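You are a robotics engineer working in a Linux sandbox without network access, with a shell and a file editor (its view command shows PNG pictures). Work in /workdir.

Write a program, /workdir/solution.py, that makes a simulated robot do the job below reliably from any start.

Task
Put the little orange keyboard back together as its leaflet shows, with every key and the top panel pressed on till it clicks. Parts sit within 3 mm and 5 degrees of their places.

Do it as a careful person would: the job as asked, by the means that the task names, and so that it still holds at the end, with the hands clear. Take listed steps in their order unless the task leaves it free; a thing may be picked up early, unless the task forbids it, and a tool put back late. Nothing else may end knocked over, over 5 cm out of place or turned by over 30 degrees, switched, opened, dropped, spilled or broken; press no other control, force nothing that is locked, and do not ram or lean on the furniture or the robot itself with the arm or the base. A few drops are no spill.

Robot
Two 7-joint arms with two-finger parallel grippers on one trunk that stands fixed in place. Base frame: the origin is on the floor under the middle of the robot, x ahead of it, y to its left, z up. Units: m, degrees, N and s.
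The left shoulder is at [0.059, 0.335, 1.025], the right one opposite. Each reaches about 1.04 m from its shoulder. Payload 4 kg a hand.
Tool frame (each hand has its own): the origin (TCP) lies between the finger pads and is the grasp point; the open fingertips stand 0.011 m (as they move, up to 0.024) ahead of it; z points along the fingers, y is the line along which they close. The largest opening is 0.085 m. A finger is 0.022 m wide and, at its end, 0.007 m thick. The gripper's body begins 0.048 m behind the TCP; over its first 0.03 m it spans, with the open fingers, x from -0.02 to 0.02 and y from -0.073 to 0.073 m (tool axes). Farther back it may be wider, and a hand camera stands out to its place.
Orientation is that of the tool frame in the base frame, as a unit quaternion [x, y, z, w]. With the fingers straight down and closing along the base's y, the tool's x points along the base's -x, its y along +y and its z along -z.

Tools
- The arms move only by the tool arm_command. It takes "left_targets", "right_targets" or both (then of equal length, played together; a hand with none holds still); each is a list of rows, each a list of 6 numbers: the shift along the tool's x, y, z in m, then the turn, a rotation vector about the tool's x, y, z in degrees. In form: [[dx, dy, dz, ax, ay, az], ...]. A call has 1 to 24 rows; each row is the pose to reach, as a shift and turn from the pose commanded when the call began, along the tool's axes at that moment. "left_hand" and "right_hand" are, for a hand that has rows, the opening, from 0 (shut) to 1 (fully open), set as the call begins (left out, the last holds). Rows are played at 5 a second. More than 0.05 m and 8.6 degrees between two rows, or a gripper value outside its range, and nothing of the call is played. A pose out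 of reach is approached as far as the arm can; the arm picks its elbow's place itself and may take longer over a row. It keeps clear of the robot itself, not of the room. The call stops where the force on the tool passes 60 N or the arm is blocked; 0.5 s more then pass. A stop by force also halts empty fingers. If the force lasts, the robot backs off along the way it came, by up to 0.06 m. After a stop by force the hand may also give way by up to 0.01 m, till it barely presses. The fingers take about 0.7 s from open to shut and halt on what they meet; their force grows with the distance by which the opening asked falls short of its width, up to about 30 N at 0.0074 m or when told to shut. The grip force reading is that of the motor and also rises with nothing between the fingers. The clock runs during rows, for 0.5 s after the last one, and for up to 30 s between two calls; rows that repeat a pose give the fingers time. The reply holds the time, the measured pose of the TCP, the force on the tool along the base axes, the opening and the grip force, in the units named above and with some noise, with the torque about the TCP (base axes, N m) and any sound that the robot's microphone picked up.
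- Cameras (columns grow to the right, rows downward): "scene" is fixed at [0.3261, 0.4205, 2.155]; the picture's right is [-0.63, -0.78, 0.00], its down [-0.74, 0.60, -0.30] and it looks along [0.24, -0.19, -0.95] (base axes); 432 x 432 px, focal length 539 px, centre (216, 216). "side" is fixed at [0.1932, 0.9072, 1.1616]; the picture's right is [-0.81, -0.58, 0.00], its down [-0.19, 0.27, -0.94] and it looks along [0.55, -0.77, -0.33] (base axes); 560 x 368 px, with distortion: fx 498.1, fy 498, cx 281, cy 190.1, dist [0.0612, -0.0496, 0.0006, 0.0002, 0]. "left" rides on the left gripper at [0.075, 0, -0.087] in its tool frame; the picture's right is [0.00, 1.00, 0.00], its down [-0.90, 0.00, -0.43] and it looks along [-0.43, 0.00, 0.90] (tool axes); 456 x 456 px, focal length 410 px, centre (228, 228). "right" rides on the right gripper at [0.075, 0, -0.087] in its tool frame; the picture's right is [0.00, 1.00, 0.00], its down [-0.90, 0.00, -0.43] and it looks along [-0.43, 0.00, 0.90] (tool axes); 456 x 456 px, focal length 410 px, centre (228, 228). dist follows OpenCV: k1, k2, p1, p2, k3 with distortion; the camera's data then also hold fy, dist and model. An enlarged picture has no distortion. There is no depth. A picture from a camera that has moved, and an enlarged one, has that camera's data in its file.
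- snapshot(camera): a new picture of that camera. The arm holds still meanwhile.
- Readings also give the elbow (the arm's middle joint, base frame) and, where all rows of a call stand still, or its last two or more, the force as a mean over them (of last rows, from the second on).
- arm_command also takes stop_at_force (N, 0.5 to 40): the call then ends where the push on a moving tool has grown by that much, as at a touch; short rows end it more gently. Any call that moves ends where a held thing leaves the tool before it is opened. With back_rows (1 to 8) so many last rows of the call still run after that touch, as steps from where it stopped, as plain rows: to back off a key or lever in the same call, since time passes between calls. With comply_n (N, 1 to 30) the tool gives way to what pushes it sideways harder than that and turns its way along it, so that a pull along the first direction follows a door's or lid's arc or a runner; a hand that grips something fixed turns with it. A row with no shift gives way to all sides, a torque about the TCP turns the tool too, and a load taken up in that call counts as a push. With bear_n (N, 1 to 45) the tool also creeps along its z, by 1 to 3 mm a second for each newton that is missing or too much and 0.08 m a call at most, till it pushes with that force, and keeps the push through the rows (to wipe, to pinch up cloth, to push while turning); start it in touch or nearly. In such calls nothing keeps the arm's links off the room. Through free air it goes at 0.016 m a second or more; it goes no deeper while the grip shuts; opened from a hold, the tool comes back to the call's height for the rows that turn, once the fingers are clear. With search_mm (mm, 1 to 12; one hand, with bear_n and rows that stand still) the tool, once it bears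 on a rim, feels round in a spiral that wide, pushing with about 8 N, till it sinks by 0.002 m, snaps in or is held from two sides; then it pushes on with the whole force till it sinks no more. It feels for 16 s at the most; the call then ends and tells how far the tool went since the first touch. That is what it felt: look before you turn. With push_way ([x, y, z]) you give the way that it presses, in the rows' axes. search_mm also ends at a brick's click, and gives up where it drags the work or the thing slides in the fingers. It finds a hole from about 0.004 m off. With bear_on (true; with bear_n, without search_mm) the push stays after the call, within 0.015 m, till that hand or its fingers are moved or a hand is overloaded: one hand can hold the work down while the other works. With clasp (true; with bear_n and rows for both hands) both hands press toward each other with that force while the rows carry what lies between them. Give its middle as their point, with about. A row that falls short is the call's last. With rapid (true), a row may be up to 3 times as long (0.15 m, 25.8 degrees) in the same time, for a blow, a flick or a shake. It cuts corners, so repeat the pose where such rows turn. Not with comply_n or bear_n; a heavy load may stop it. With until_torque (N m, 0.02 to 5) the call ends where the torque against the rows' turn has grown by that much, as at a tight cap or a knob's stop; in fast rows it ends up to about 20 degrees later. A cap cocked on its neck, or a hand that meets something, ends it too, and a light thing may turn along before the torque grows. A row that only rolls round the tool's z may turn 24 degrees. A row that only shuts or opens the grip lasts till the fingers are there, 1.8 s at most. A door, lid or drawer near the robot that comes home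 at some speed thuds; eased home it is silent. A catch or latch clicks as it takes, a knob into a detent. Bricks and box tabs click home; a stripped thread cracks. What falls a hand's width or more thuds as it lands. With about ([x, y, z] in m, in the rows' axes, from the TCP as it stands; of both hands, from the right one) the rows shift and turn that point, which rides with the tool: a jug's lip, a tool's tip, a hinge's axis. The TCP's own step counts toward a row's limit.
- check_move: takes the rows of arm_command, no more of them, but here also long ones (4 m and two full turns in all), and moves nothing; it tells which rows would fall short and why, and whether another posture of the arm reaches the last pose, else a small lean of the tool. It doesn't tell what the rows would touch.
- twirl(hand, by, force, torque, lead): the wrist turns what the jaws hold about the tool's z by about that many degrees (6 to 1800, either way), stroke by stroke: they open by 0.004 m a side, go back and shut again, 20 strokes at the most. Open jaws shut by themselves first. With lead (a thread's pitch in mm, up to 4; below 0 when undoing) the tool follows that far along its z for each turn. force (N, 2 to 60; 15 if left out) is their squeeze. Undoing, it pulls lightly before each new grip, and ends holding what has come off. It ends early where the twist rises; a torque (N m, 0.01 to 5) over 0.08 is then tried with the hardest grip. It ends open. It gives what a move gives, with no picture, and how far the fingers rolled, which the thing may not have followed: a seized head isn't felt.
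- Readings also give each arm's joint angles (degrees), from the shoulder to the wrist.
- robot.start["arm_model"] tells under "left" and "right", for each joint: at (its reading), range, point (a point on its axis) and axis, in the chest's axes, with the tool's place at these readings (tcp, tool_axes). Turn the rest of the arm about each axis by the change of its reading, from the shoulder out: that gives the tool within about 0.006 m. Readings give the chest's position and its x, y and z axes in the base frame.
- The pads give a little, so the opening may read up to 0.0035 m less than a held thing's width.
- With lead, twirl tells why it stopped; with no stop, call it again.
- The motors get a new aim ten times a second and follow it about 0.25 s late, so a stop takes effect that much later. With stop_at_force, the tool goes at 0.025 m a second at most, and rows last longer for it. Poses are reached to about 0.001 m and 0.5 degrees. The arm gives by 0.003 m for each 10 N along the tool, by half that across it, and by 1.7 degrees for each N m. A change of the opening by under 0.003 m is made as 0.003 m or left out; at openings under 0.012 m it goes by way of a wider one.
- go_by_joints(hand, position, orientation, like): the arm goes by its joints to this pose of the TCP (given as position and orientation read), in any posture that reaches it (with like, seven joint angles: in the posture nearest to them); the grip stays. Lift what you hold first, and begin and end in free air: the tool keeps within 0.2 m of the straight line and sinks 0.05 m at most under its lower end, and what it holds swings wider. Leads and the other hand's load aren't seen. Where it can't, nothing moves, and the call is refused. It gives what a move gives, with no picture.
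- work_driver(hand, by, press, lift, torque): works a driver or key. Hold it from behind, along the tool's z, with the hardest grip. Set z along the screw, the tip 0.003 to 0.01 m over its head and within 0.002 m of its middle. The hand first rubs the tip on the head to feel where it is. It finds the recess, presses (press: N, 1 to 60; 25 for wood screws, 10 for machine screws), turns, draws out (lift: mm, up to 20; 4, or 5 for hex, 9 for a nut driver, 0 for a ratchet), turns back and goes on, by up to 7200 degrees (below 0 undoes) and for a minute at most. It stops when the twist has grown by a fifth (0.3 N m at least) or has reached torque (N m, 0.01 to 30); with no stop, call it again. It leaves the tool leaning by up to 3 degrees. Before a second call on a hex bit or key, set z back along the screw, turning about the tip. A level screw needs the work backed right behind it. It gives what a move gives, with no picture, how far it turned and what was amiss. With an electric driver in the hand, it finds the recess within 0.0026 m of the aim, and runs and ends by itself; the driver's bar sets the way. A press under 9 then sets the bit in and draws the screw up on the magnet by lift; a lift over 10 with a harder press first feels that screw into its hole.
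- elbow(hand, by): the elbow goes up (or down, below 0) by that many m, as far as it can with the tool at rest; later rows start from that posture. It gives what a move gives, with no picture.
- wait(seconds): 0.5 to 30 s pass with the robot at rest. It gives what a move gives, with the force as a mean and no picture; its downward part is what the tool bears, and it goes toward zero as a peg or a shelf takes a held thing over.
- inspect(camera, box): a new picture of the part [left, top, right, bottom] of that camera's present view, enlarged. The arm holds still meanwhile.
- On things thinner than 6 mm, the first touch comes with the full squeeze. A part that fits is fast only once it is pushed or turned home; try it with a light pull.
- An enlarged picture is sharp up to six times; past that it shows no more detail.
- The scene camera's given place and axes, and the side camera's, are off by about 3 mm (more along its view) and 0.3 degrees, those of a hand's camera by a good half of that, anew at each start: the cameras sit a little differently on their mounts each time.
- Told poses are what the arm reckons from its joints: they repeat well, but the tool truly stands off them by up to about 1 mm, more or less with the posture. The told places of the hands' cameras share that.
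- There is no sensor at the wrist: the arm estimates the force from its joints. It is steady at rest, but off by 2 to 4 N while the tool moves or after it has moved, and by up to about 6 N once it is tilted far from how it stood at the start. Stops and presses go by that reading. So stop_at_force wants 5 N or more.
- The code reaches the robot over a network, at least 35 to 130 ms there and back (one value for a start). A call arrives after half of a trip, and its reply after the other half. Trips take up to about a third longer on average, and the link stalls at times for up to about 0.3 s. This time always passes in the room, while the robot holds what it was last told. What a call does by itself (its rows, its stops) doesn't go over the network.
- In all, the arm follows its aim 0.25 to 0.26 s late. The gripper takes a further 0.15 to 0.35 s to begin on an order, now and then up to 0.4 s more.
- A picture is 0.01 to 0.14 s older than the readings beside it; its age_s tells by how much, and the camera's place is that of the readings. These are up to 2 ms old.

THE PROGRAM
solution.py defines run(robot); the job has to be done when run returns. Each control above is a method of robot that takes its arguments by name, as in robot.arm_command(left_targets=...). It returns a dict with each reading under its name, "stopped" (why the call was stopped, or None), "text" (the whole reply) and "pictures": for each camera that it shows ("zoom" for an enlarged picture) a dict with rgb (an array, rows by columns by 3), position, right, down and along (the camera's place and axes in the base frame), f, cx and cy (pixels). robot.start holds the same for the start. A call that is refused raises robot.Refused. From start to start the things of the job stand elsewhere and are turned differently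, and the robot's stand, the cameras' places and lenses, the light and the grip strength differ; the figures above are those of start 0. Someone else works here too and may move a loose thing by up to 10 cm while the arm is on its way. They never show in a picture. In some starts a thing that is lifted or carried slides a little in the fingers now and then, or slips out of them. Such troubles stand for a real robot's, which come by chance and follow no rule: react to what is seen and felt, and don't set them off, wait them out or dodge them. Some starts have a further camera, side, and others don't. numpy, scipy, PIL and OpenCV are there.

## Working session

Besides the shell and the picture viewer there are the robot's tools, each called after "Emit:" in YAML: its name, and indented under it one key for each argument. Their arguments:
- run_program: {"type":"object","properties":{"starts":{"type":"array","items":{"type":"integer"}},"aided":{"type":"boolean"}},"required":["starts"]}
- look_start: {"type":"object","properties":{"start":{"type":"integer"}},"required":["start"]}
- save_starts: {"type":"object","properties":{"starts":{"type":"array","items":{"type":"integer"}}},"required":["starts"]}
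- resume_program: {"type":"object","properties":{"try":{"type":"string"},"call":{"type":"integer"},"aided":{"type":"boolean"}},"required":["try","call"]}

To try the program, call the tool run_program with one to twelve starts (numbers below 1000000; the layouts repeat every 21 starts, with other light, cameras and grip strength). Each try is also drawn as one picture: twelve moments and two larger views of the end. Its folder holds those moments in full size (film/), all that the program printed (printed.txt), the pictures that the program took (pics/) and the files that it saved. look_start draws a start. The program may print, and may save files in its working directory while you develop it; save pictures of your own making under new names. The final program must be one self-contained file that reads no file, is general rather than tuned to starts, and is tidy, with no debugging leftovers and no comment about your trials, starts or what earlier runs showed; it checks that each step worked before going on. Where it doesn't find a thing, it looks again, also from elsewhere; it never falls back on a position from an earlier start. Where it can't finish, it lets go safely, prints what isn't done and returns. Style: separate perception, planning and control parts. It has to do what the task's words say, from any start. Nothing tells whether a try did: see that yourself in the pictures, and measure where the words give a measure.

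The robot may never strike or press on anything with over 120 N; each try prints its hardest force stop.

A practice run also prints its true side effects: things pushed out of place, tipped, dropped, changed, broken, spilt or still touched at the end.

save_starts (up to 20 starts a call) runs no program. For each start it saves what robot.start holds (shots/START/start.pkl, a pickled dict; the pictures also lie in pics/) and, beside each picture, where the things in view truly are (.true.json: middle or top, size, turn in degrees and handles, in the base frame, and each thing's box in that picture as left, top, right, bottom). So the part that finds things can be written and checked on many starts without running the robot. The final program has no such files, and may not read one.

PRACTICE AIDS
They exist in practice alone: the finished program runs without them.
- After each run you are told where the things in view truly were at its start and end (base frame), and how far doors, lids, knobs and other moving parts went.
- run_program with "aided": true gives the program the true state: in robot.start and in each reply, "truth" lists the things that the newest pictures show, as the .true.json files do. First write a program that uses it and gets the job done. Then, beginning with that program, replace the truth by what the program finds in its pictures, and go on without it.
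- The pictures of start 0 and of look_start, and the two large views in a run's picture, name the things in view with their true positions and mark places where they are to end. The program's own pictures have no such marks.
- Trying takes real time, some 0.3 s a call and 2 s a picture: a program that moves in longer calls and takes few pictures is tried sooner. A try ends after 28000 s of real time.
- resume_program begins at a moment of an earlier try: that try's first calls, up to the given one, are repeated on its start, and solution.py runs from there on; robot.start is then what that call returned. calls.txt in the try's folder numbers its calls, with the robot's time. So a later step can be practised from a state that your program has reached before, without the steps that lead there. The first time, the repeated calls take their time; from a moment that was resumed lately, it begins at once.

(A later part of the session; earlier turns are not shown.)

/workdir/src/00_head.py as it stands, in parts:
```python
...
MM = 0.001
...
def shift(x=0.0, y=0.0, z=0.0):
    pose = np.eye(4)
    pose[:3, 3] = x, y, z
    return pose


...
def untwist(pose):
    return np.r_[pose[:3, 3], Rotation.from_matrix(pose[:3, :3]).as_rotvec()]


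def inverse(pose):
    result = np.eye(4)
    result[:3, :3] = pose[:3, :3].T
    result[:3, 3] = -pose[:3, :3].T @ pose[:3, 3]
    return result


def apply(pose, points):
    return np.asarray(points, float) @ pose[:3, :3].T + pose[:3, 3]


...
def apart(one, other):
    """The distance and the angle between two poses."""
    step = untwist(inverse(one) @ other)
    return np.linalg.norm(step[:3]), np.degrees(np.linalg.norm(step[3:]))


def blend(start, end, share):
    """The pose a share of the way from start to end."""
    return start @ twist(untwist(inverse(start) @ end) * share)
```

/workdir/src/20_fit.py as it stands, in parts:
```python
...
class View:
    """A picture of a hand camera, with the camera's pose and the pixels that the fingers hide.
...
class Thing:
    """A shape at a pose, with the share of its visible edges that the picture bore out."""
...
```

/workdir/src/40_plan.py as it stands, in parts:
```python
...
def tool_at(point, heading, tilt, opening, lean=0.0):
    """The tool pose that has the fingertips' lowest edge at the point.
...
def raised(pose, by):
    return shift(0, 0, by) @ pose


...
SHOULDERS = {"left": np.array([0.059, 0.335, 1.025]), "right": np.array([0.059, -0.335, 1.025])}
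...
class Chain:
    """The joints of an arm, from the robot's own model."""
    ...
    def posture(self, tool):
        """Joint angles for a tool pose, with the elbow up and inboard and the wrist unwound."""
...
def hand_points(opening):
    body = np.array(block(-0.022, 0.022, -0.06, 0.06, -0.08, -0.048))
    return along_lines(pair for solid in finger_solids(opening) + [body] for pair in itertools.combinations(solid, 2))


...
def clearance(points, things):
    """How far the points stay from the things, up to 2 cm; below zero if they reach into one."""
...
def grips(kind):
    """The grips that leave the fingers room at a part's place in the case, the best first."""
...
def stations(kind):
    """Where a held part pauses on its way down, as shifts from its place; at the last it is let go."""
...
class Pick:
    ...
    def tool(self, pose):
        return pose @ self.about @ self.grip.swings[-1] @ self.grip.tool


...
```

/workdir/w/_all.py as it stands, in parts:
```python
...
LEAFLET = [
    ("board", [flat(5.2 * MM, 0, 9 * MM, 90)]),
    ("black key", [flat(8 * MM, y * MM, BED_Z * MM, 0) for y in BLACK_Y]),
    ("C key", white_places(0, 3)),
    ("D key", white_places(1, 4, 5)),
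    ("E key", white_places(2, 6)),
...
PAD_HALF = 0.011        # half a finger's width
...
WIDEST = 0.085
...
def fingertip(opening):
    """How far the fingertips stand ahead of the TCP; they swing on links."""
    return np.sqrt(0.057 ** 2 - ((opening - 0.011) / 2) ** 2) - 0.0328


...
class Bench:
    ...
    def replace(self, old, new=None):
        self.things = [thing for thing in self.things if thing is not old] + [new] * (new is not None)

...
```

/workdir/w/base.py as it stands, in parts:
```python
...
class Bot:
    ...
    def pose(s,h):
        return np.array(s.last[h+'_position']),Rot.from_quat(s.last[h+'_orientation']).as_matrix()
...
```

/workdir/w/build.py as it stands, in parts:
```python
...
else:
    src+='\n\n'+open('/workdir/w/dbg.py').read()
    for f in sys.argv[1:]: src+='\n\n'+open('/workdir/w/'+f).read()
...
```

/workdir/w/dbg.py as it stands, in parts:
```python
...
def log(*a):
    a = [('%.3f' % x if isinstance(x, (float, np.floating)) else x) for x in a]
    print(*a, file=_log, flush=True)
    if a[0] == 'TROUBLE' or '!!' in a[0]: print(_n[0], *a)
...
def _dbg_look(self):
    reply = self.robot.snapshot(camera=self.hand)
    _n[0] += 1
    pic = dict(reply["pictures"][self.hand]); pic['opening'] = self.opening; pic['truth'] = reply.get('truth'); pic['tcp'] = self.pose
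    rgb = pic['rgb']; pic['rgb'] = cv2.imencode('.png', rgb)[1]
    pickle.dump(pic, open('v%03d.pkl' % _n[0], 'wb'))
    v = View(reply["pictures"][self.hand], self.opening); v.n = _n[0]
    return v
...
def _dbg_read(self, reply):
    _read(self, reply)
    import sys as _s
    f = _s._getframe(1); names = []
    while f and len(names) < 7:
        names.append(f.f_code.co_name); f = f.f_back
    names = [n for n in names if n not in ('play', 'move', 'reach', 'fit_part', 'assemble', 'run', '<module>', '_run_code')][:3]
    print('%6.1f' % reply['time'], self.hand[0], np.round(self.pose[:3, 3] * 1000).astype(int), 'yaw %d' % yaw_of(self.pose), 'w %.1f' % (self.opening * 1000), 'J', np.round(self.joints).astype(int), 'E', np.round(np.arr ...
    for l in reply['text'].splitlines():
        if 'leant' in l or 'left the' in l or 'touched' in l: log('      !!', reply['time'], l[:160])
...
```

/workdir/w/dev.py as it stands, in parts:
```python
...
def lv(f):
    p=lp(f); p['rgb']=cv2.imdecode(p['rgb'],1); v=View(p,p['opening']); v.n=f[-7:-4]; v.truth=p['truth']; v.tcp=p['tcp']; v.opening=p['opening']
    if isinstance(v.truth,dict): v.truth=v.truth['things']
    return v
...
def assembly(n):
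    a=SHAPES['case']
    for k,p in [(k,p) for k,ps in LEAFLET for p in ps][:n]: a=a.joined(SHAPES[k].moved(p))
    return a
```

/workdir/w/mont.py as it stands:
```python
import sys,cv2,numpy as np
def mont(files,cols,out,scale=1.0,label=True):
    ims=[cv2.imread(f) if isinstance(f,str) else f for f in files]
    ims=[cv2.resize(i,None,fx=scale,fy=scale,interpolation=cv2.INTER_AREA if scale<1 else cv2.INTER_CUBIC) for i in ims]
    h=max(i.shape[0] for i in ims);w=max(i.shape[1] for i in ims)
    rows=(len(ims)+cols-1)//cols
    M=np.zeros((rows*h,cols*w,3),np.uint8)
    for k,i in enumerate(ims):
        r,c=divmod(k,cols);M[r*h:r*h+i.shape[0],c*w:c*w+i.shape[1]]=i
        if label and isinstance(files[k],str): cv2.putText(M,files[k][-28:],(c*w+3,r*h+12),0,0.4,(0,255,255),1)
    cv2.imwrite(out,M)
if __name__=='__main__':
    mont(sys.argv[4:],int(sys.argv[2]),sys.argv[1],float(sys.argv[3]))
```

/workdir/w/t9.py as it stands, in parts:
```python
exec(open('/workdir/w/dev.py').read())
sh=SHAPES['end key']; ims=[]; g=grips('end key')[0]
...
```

```bash
cd /workdir; cat > src/50_control.py <<'E'


# ======================================================================================
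# Control
# ======================================================================================

class Trouble(Exception):
    """A step did not work out."""


UP = np.array([0.0, 0.0, 1.0])


class Arm:
    """One arm with its gripper and its camera."""

    def __init__(self, robot, hand):
        self.robot, self.hand, self.chain = robot, hand, Chain(robot.start, hand)
        self.camera_ahead = 0.0     # how far the camera sits ahead of its told place
        self.clicked = False        # whether a click was heard since this was last cleared
        self.read(robot.start)

    def read(self, reply):
        self.pose = shift(*reply[self.hand + "_position"])
        self.pose[:3, :3] = Rotation.from_quat(reply[self.hand + "_orientation"]).as_matrix()
        self.opening = reply[self.hand + "_gripper_width"]
        self.force = np.array(reply[self.hand + "_ft_force"])
        self.joints = np.array(reply[self.hand + "_joint angles"])
        self.clicked |= any(sound in str(reply.get("heard")) for sound in ("snap", "click"))

    @property
    def tip(self):
        """The middle of the fingertips' lowest edge."""
        return apply(self.pose, (-PAD_HALF, 0, fingertip(self.opening)))

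    def call(self, control, **arguments):
        """Run one of the robot's controls. Tells whether it ran to its end."""
        try:
            reply = control(**arguments)
        except self.robot.Refused as refusal:
            log('      refused', str(refusal)[:200])  #DBG
            return False
        self.read(reply)
        if reply.get('heard') or reply["stopped"] or 'short' in reply['text']: log('      !', reply['time'], reply.get('heard'), str(reply["stopped"])[:70], [l[:150] for l in reply['text'].splitlines() if 'short' in l])  #DBG
        return not reply["stopped"]

    def play(self, steps, opening=None, **options):
        """Send rows to the arm; steps are poses relative to the tool."""
        rows = [untwist(step) for step in steps]
        options[self.hand + "_targets"] = [[*map(float, row[:3]), *map(float, np.degrees(row[3:]))] for row in rows]
        if opening is not None:
            options[self.hand + "_hand"] = float(np.clip(opening / WIDEST, 0, 1))
        return self.call(self.robot.arm_command, **options)

    def move(self, *goals, opening=None, stride=0.04, **options):
        """Go through the goals in straight lines, easing in and out. Tells whether nothing stopped it."""
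        start, poses = self.pose, []
        for origin, goal in zip((start,) + goals, goals):
            distance, angle = apart(origin, goal)
            count = int(max(distance / stride, angle / 7))
            strides = np.ones(1) if count == 0 else np.r_[0.5, np.ones(count), 0.5, 0.15]
            poses += [blend(origin, goal, share) for share in strides.cumsum() / strides.sum()]
        for first in range(0, len(poses), 24):
            batch = poses[first:first + 24]
            if not self.play([inverse(start) @ pose for pose in batch], opening, **options):
                return False
            start, opening = batch[-1], None
        return True

    def miss(self, goal):
        """How far the hand is from a goal; a degree counts as a millimetre."""
        distance, angle = apart(self.pose, goal)
        return max(distance, angle * MM)

    def reach(self, *goals, **options):
        """Move through free air, and make sure of having got there."""
        if not self.move(*goals, **options) or self.miss(goals[-1]) > 1.5 * MM and not self.move(goals[-1]):
            raise Trouble(f"the {self.hand} arm was stopped on its way")
        if self.miss(goals[-1]) > 4 * MM:
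            raise Trouble(f"the {self.hand} arm fell short")

    def rise_to(self, level):
        if self.pose[2, 3] < level - 0.01:
            self.move(raised(self.pose, level - self.pose[2, 3]))

    def travel(self, goal, level, opening=None):
        """Take the empty hand to the goal, with the TCP above a level on the way.

        Long ways are gone by the joints, which keeps the elbow in and the wrist unwound.
        """
        distance, angle = apart(self.pose, goal)
        far = distance > 0.2 or angle > 40 or np.abs(self.joints[2::2]).max() > 120
        level += 0.04 * far
        above = raised(goal, max(level - goal[2, 3], 0))
        self.rise_to(level)
        if far:
            self.call(self.robot.go_by_joints, hand=self.hand, position=above[:3, 3].tolist(),
                      orientation=Rotation.from_matrix(above[:3, :3]).as_quat().tolist(),
                      like=self.chain.posture(above).tolist())
        if self.miss(above) > 0.01 and above[2, 3] > goal[2, 3]:
            self.reach(above, goal, opening=opening)
        else:
            self.reach(goal, opening=opening)

    def park(self, level):
        self.travel(tool_at((0.47, 0.37 * self.chain.side, 1.0), 0, 0, WIDEST), level)

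    def nudge(self, offset, rows=1, opening=None, **options):
        """Shift the commanded pose along the base axes, also while the tool is pressed against something."""
        local = self.pose[:3, :3].T @ offset
        return self.play([shift(*local * (row + 1) / rows) for row in range(rows)], opening, **options)

    def set_opening(self, opening):
        self.play([np.eye(4)], opening)

    def look(self):
        return View(self.robot.snapshot(camera=self.hand)["pictures"][self.hand], self.opening, self.camera_ahead)

    def touch_down(self, depth):
        """Go straight down by that much at most. Tells whether the fingers came to rest on something."""
        floor = self.pose[2, 3] - depth
        for _ in range(3):
            if self.move(raised(self.pose, floor - self.pose[2, 3]), stop_at_force=6):
                return self.pose[2, 3] > floor + 2.5 * MM
            height = self.pose[2, 3]
            self.nudge(-1.5 * MM * UP)
            if height - self.pose[2, 3] < 0.9 * MM:
                return True
        return False

    @property
    def pressing_way(self):
        """The way to command so as to press straight down: under load the arm leans away from its shoulder."""
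        inward = (SHOULDERS[self.hand] - self.pose[:3, 3]) * (1, 1, 0)
        way = 0.26 * inward / np.linalg.norm(inward) - UP
        return way / np.linalg.norm(way)

    def bear(self, offset, force, rows=1):
        """Shift the tool while it bears down."""
        return self.nudge(offset, rows, bear_n=force, push_way=(self.pose[:3, :3].T @ self.pressing_way).tolist())

    def press(self, at_rest):
        """Press down in rising steps, with no push sideways, till a click is heard."""
        for force, rows in ((14, 1), (24, 1), (33, 1), (41, 1), (45, 3), (45, 6), (None, 2), (None, 2)):
            felt = self.force - at_rest
            aside = felt * (1, 1, 0) * 0.2 * MM
            if self.clicked or felt[2] > 50:
                return
            if not (self.bear(aside, force, rows) if force else self.nudge(aside + 4 * MM * self.pressing_way, rows)):
                return
            log('     press', force, self.force - at_rest, self.tip * 1000)  #DBG

    def lift_off(self):
        self.nudge(-0.04 * self.pressing_way, 3)

    def drag(self, legs):
        """Slide what lies under the fingertips along these shifts."""
        for goal in self.pose[:3, 3] + np.cumsum(legs, axis=0):
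            for _ in range(3):
                rest = (goal - self.pose[:3, 3]) * (1, 1, 0)
                if self.bear(rest, 12, min(int(np.linalg.norm(rest) / 0.012) + 2, 24)):
                    break
            log('     drag', self.force, self.tip * 1000)  #DBG
E
python3 - <<'E'
import re
p='/workdir/w/dbg.py'; s=open(p).read()
s=s.replace("pic['tcp'] = self.pose","pic['tcp'] = self.pose; pic['ahead'] = self.camera_ahead").replace('self.opening); v.n','self.opening, self.camera_ahead); v.n')
s=s.replace("('play', 'move',","('call', 'play', 'move',")
open(p,'w').write(s)
p='/workdir/w/dev.py'; s=open(p).read()
s=s.replace("v=View(p,p['opening']);","v=View(p,p['opening'],p.get('ahead',0));")
open(p,'w').write(s)
E
cat > w/t11.py <<'E'
exec(open('/workdir/w/dev.py').read())
todo=[(k,p) for k,ps in LEAFLET for p in ps]
for n,(k,p) in enumerate(todo):
    a=Thing(assembly(n),np.eye(4))
    out=[]
    for g in grips(k)[:40:4 if k!='board' else 10]:
        out.append([round(clearance(apply(p@shift(z=h*MM)@g.tool,hand_points(g.width)),[a])*1000,1) for h in (stations(k)[-1][2,3]*1000,7)])
    print(n,k,out)
E
python3 w/t11.py
```

```text
0 board [[np.float64(3.7), np.float64(5.9)], [np.float64(3.7), np.float64(5.9)], [np.float64(3.7), np.float64(5.9)], [np.float64(3.7), np.float64(5.9)]]
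1 black key [[np.float64(10.0), np.float64(11.5)], [np.float64(10.0), np.float64(11.5)], [np.float64(12.1), np.float64(13.2)], [np.float64(10.0), np.float64(11.5)], [np.float64(13.2), np.float64(13.2)], [np.float64(13.2), np.float64(13.2)]]
2 black key [[np.float64(0.2), np.float64(1.7)], [np.float64(0.1), np.float64(1.0)], [np.float64(0.2), np.float64(1.7)], [np.float64(0.1), np.float64(1.3)], [np.float64(0.2), np.float64(1.5)], [np.float64(0.1), np.float64(1.0)]]
3 black key [[np.float64(10.0), np.float64(11.5)], [np.float64(10.0), np.float64(11.5)], [np.float64(19.5), 20.0], [np.float64(10.0), np.float64(11.5)], [np.float64(18.1), np.float64(19.6)], [np.float64(14.9), np.float64(16.4)]]
4 black key [[np.float64(0.2), np.float64(1.7)], [np.float64(0.1), np.float64(1.0)], [np.float64(0.2), np.float64(1.7)], [np.float64(0.1), np.float64(1.3)], [np.float64(0.2), np.float64(1.5)], [np.float64(0.1), np.float64(1.0)]]
5 black key [[np.float64(0.2), np.float64(1.7)], [np.float64(0.1), np.float64(1.0)], [np.float64(0.2), np.float64(1.7)], [np.float64(0.1), np.float64(1.3)], [np.float64(0.2), np.float64(1.5)], [np.float64(0.1), np.float64(1.0)]]
6 C key [[np.float64(6.6), np.float64(8.0)], [np.float64(6.6), np.float64(8.0)], [np.float64(6.6), np.float64(8.0)], [np.float64(6.6), np.float64(8.0)]]
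7 C key [[np.float64(6.6), np.float64(8.0)], [np.float64(6.6), np.float64(8.0)], [np.float64(6.6), np.float64(8.0)], [np.float64(6.6), np.float64(8.0)]]
8 D key [[np.float64(-0.5), np.float64(1.5)], [np.float64(-0.5), np.float64(1.5)], [np.float64(-0.5), np.float64(1.5)], [np.float64(-0.5), np.float64(1.5)]]
9 D key [[np.float64(-0.5), np.float64(1.5)], [np.float64(-0.5), np.float64(1.5)], [np.float64(-0.5), np.float64(1.5)], [np.float64(-0.5), np.float64(1.5)]]
10 D key [[np.float64(-0.5), np.float64(1.5)], [np.float64(-0.5), np.float64(1.5)], [np.float64(-0.5), np.float64(1.5)], [np.float64(-0.5), np.float64(1.5)]]
11 E key [[np.float64(-0.5), np.float64(1.5)], [np.float64(-0.5), np.float64(1.5)], [np.float64(-0.5), np.float64(1.5)], [np.float64(-0.5), np.float64(1.5)]]
12 E key [[np.float64(-0.5), np.float64(1.5)], [np.float64(-0.5), np.float64(1.5)], [np.float64(-0.5), np.float64(1.5)], [np.float64(-0.5), np.float64(1.5)]]
13 end key [[np.float64(-0.5), np.float64(1.5)], [np.float64(-0.5), np.float64(1.5)], [np.float64(-0.5), np.float64(1.5)], [np.float64(-0.5), np.float64(1.5)]]
14 panel [[np.float64(4.7), np.float64(6.7)], [np.float64(4.4), np.float64(6.7)], [np.float64(9.4), np.float64(11.1)], [np.float64(4.1), np.float64(6.7)], [np.float64(9.9), np.float64(11.5)], [np.float64(2.7), np.float64(5.3)], [np.float64(10.6), np.float64(11.9)], [np.float64(2.7), np.float64(5.3)], [np.float64(2.3), np.float64(5.3)]]
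```

```bash
cd /workdir; grep -h -E "^take|touch|pressed|at place" runs/021_start3/log.txt runs/021_start2/log.txt | cut -c1-90 | sed -n '25,75p'; grep -h table runs/021*/log.txt; grep -h "^   rel" runs/021_start3/log.txt | tail -12
```

```text
   touch True [1.27 0.27 1.16]
   pressed True [ 1.17 -0.23  0.16]
   at place 63 [-0.36  0.2   0.67  0.08  0.89  0.16] 0.985
take C key [692.73 409.94 734.04] -1.006 left cost 0.000 skew 0 [-46.    0.   10.5] room 1
   at place 71 [-0.25 -0.11  1.54 -0.01 -0.23  0.05] 1.000
   touch True [ 0.7  -0.58  0.41]
   pressed True [ 0.2  -0.38 -0.39]
   at place 72 [-0.15 -0.2   0.38 -0.06 -0.41  0.41] 1.000
take C key [ 703.96 -122.77  734.92] 4.224 right cost 0.000 skew 0 [-46.    0.   10.5] roo
   at place 80 [-0.24  0.12  2.26 -0.02  0.06  0.08] 1.000
   touch True [0.51 0.45 0.26]
   pressed True [ 0.21 -0.45 -0.24]
   at place 81 [-0.15 -0.07  0.86 -0.07 -0.17  0.07] 1.000
take D key [710.89 256.93 735.06] 1.907 left cost 0.000 skew 0 [-46.    0.   10.5] room 5.
take D key [654.15 261.04 734.25] 1.520 left cost 0.000 skew 0 [-46.    0.   10.5] room 11
   at place 93 [ 0.17 -0.18  1.87  0.04 -1.27 -0.22] 1.000
   touch True [0.31 0.4  0.41]
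   pressed True [-0.09  0.6  -0.29]
   at place 94 [-0.05 -0.07  0.46 -0.   -0.43  0.02] 1.000
take D key [724.33 -60.36 734.97] -3.132 right cost 0.000 skew 0 [-46.    0.   10.5] room 
   at place 102 [-0.13  0.03  2.   -0.01 -1.32  0.21] 1.000
   touch True [0.51 0.4  0.46]
   pressed True [ 0.01 -0.1  -0.14]
   at place 103 [-0.08 -0.06  0.82 -0.03 -0.29 -0.26] 1.000
take D key [ 671.28 -230.84  735.13] 12.741 right cost 0.000 skew 0 [-46.    0.   10.5] ro
   at place 111 [ 0.01 -0.04  1.79 -0.02 -1.24  0.11] 1.000
   touch True [0.63 1.08 0.56]
   pressed True [ 0.03  0.38 -0.14]
   at place 112 [-0.09 -0.    0.37 -0.02 -0.18 -0.19] 1.000
take E key [623.33 361.24 734.96] -4.762 left cost 0.000 skew 0 [-46.    0.   10.5] room 9
   at place 120 [-0.1   0.12  1.81  0.03 -0.34  0.05] 1.000
   touch True [ 0.75 -0.49  0.31]
   pressed True [ 0.05 -0.29 -0.29]
   at place 121 [-0.03 -0.04  0.45  0.03 -0.08 -0.19] 1.000
take E key [ 712.1  -173.56  736.01] 0.364 right cost 0.000 skew 0 [-46.    0.   10.5] roo
   at place 129 [-0.02  0.04  1.23  0.07 -0.23 -0.13] 1.000
   touch True [0.84 0.26 0.36]
   pressed True [ 0.64 -0.04 -0.24]
   at place 130 [ 0.08  0.01  0.09  0.03 -0.04 -0.22] 1.000
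take end key [652.   315.75 734.54] 1.418 left cost 0.000 skew 0 [-46.    0.   10.5] room 
   at place 138 [ 0.15 -0.02  0.93  0.03  0.65  0.48] 1.000
   touch True [ 0.64 -0.16  0.61]
   pressed True [ 0.34 -0.16 -0.09]
   at place 139 [ 0.21  0.04 -0.08  0.04  0.71  0.38] 1.000
take panel [ 735.11 -151.09  734.26] 0.243 left cost 1.500 skew 0 [ 0.  10.   7.5] room 20
   at place 148 [ 0.34  0.39  1.84 -0.4  -0.08  0.02] 0.876
   touch True [-0.19  0.15  2.11]
   pressed True [-0.99  0.65  0.91]
   at place 149 [ 0.2   0.33  0.6  -0.26 -0.23  0.14] 0.880
take board [852.95 366.98 735.41] 81.876 left cost 1.000 skew -20 [-20.    0.    3.2] room
   at place 12 [ 0.41  0.19 -0.53 -0.15 -0.13 -0.09] 0.985
table left 739.562 740.624 [0.58 0.18 0.77]
table right 740.250 740.624 [ 0.62 -0.08  0.77]
table left 739.824 734.986 [0.62 0.26 0.77]
table right 739.767 734.986 [ 0.6  -0.08  0.77]
table left 740.367 733.973 [0.58 0.24 0.77]
table right 739.911 733.973 [ 0.62 -0.08  0.77]
table left 739.956 733.937 [0.56 0.22 0.77]
   rel [ 0.12 -0.12  5.98  0.29 -0.18  0.07]
   rel [-3.7   0.04 43.9  -0.01  0.11  0.05]
   rel [-0.07 -0.88 29.34  0.28  0.4   0.09]
   rel [ 0.31  0.24 18.71  0.05 -0.06  0.11]
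   rel [ 0.26  0.26  7.04  0.2  -0.21  0.13]
   rel [ 1.49 -0.15 44.    0.12  0.4   0.17]
   rel [-0.03 -0.21 29.83 -0.1   0.28  0.16]
   rel [ 0.45 -0.34 19.72 -0.28  0.27 -0.2 ]
   rel [0.03 0.59 5.61 0.41 0.17 0.34]
   rel [-55.49   1.13  26.96  -0.83  -0.17  -0.1 ]
   rel [-0.38 -0.08 13.27 -0.57  0.11 -0.13]
   rel [-0.37  0.71  8.28 -0.71 -0.15  0.15]
```

```bash
cd /workdir; tail -22 runs/021_start3/log.txt | cut -c1-130; tail -16 runs/021_start3/trace.txt; for r in runs/020_start0 runs/021_start2 runs/021_start3; do echo $r; cat $r/log.txt $r/printed.txt 2>/dev/null | grep -B5 -E "^   at place" | grep -E "rel|  ! " | cut -c1-100| tail -32; done
```

```text
   gripped 144 [-0.29  0.17 -5.46 -0.23  0.   -0.21] 0.829
   held 145 [-0.24 -0.    0.04  0.01 -0.12  0.01] 0.829
   case 145 [ 0.44  0.09 -0.43  0.26  0.02 -0.03] 0.934
   rel [-55.49   1.13  26.96  -0.83  -0.17  -0.1 ]
   held 146 [ 0.03 -0.01 -0.06 -0.   -0.01 -0.02] 0.830
   case 146 [ 0.3   0.01  0.1   0.43 -0.01  0.01] 0.900
   rel [-0.38 -0.08 13.27 -0.57  0.11 -0.13]
   held 147 [ 0.05 -0.01 -0.02 -0.   -0.27  0.01] 0.826
   case 147 [ 0.76  0.41  0.52  0.2   0.02 -0.18] 0.927
   rel [-0.37  0.71  8.28 -0.71 -0.15  0.15]
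   case 148 [-1.62 -0.33 -0.12 -0.38 -0.01  0.1 ] 0.870
   at place 148 [ 0.34  0.39  1.84 -0.4  -0.08  0.02] 0.876
      ! 670.100 None stopped in row 1 (left hand): the force on the tool changed by as much []
   touch True [-0.19  0.15  2.11]
     press 14 [0.  0.6 4.1] [773.26 103.29 795.98]
     press 24 [-2.   1.8  9.8] [773.32 103.35 795.8 ]
     press 33 [-2.2 -0.1 16.1] [773.44 103.33 795.73]
      ! 674.100 snap None []
     press 41 [-1.7  0.4 20.8] [773.2  103.53 794.85]
   pressed True [-0.99  0.65  0.91]
   case 149 [-0.04  0.   -0.09 -0.11 -0.02 -0.02] 0.901
   at place 149 [ 0.2   0.33  0.6  -0.26 -0.23  0.14] 0.880
 657.6 l [767 118 819] yaw -92 w 56.0 J [ -9  84 -43  24  -8  79  95] E [ 47  40 108] F [-3 -3  0] set_on_pegs
 658.7 l [768 119 815] yaw -92 w 56.0 J [ -9  84 -42  25  -8  78  96] E [ 47  40 108] F [-6 -1  5] set_on_pegs
 660.9 l [768 119 814] yaw -92 w 59.2 J [ -9  84 -42  24  -7  78  96] E [ 47  40 107] F [-2 -2  1] set_opening set_on_pegs
 661.8 l [768 118 841] yaw -92 w 59.2 J [ -8  82 -42  24  -8  80  94] E [ 47  40 109] F [-1 -3  2] set_on_pegs
 662.5 l [767 119 844] yaw -92 w 59.2 J [ -9  81 -42  24  -8  80  94] E [ 47  40 109] F [-2 -3  3] set_on_pegs
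 666.3 l [737 101 883] yaw 0 w 85.1 J [ 34  49  23  71 -13  39 -14] E [ 33  16 130] F [-1  0  3] travel look_down inspect
 668.5 l [771 104 835] yaw -2 w 0.0 J [ 32  54  21  71 -13  29 -11] E [ 35  16 127] F [ 0 -1  4] travel press_home
 670.1 l [771 103 822] yaw -2 w 0.0 J [ 31  55  20  71 -13  27 -11] E [ 36  15 126] F [-1  0  4] touch_down press_home
 670.9 l [771 103 822] yaw -2 w 0.0 J [ 31  55  20  72 -13  27 -11] E [ 36  15 126] F [-2  0  6] nudge touch_down press_home
 671.7 l [771 104 822] yaw -2 w 0.0 J [ 31  55  20  72 -14  26 -11] E [ 36  15 126] F [0 0 8] nudge bear press
 672.5 l [771 104 822] yaw -2 w 0.0 J [ 31  55  20  72 -14  26 -11] E [ 36  15 126] F [-2  1 14] nudge bear press
 673.3 l [770 104 822] yaw -1 w 0.0 J [ 31  55  20  73 -14  25 -11] E [ 36  15 127] F [-2 -1 20] nudge bear press
 674.1 l [770 104 821] yaw -1 w 0.0 J [ 32  55  20  74 -14  24 -11] E [ 36  16 127] F [-2 -1 25] nudge bear press
 675.5 l [774 103 837] yaw -2 w 0.0 J [ 31  54  20  70 -13  30 -11] E [ 36  16 127] F [-1  0  3] nudge lift_off press_home
 676.9 l [735 102 884] yaw 0 w 85.1 J [ 34  48  23  71 -12  39 -15] E [ 33  16 130] F [ 0 -2  2] travel look_down inspect
 680.2 l [ 481  370 1011] yaw 0 w 85.1 J [10 18 22 93 -7 71 13] E [ 19  31 142] F [ 0 -2  0] travel park clear_hands
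runs/020_start0
   rel [ 0.21  0.58 19.31  0.23  0.08  0.3 ]
   rel [ 0.27 -0.32  8.67  0.29  0.67 -0.22]
      ! 577.600 snap None []
   rel [-0.41 -0.37 14.05 -0.02  0.3  -0.08]
   rel [-0.97  0.    3.31  0.51 -0.02  0.05]
      ! 655.600 snap None []
runs/021_start2
   rel [ 0.02  0.07 12.8   0.33  0.17  0.44]
   rel [ 0.25 -0.12  5.95  0.13  0.01  0.07]
      ! 188.900 snap None []
   rel [-0.31 -0.76 11.71 -0.    0.33  0.11]
   rel [-0.35  0.62  6.6   0.25  0.17  0.22]
      ! 217.900 snap stopped in row 1 (right hand): the force on the tool changed by as muc []
   rel [ 0.18 -0.64 12.93 -0.09  0.1  -0.04]
   rel [ 0.09  0.55  5.54  0.18 -0.36  0.25]
      ! 255.900 snap stopped in row 1 (left hand): the force on the tool changed by as much []
   rel [-0.11  0.65 19.55  0.01 -0.21  0.36]
   rel [ 0.29 -0.2   3.75 -0.18  0.69 -0.2 ]
      ! 291.500 snap None []
   rel [-0.07 -0.03 18.85  0.02 -0.38 -0.02]
   rel [ 0.07 -0.23  5.03 -0.27 -0.17  0.01]
      ! 341.100 snap None []
   rel [-0.41  0.62 19.34  0.27 -0.07  0.12]
   rel [ 0.26  0.28  5.33  0.37 -0.37  0.06]
      ! 373.700 snap None []
   rel [ 0.67  0.07 19.25  0.56 -0.19  0.36]
   rel [ 0.11  0.41  7.68 -0.01 -0.09 -0.01]
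      ! 408.900 snap None []
   rel [ 0.33 -0.45 19.19 -0.05  0.19  0.05]
   rel [ 0.22 -0.3   7.25  0.35 -0.32 -0.33]
      ! 448.600 snap None []
   rel [-1.18 -0.37 18.35  0.09  0.61  0.17]
   rel [ 0.39 -0.25  6.61 -0.25 -0.53 -0.15]
      ! 483.300 snap None []
   rel [ 0.44  0.23 18.87 -0.28  0.02 -0.03]
   rel [ 0.42  0.21  6.25  0.27 -0.69  0.08]
      ! 520.400 snap None []
      ! 546.000 None stopped in row 1 (left hand): the force on the tool changed by as much []
   rel [2.06 0.35 9.13 0.11 0.56 0.16]
runs/021_start3
   rel [ 0.16  0.22  5.35  0.06 -0.34  0.19]
      ! 257.900 snap None []
   rel [-0.7  -0.16 12.37  0.24  0.06  0.22]
   rel [ 0.08  0.2   5.47 -0.08  0.02 -0.24]
      ! 290.400 snap None []
   rel [ 0.13 -0.4  18.9   0.05  0.36 -0.11]
   rel [ 0.29  0.26  4.32 -0.12 -0.12  0.05]
      ! 326.500 snap None []
   rel [-0.39 -0.09 19.   -0.28 -0.17  0.3 ]
   rel [ 0.02  0.26  3.71 -0.03  0.07 -0.16]
      ! 365.600 snap None []
   rel [ 0.25 -0.33 18.56  0.14  0.11  0.05]
   rel [ 0.37 -0.29  6.23  0.01 -0.47 -0.1 ]
      ! 415.600 snap None []
   rel [-0.61 -0.58 18.48  0.28 -0.06 -0.14]
   rel [ 0.28  0.27  6.64  0.08  0.18 -0.07]
      ! 452.200 snap None []
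   rel [-0.26  0.48 19.98  0.02 -0.08  0.15]
   rel [ 0.17  0.38  6.2   0.2  -0.26  0.28]
      ! 485.500 snap None []
   rel [-0.48  0.06 19.57 -0.27  0.01 -0.01]
   rel [ 0.12 -0.12  5.98  0.29 -0.18  0.07]
      ! 525.500 snap None []
   rel [ 0.31  0.24 18.71  0.05 -0.06  0.11]
   rel [ 0.26  0.26  7.04  0.2  -0.21  0.13]
      ! 573.000 snap None []
   rel [ 0.45 -0.34 19.72 -0.28  0.27 -0.2 ]
   rel [0.03 0.59 5.61 0.41 0.17 0.34]
      ! 609.300 snap None []
   rel [-0.38 -0.08 13.27 -0.57  0.11 -0.13]
   rel [-0.37  0.71  8.28 -0.71 -0.15  0.15]
      ! 674.100 snap None []
```

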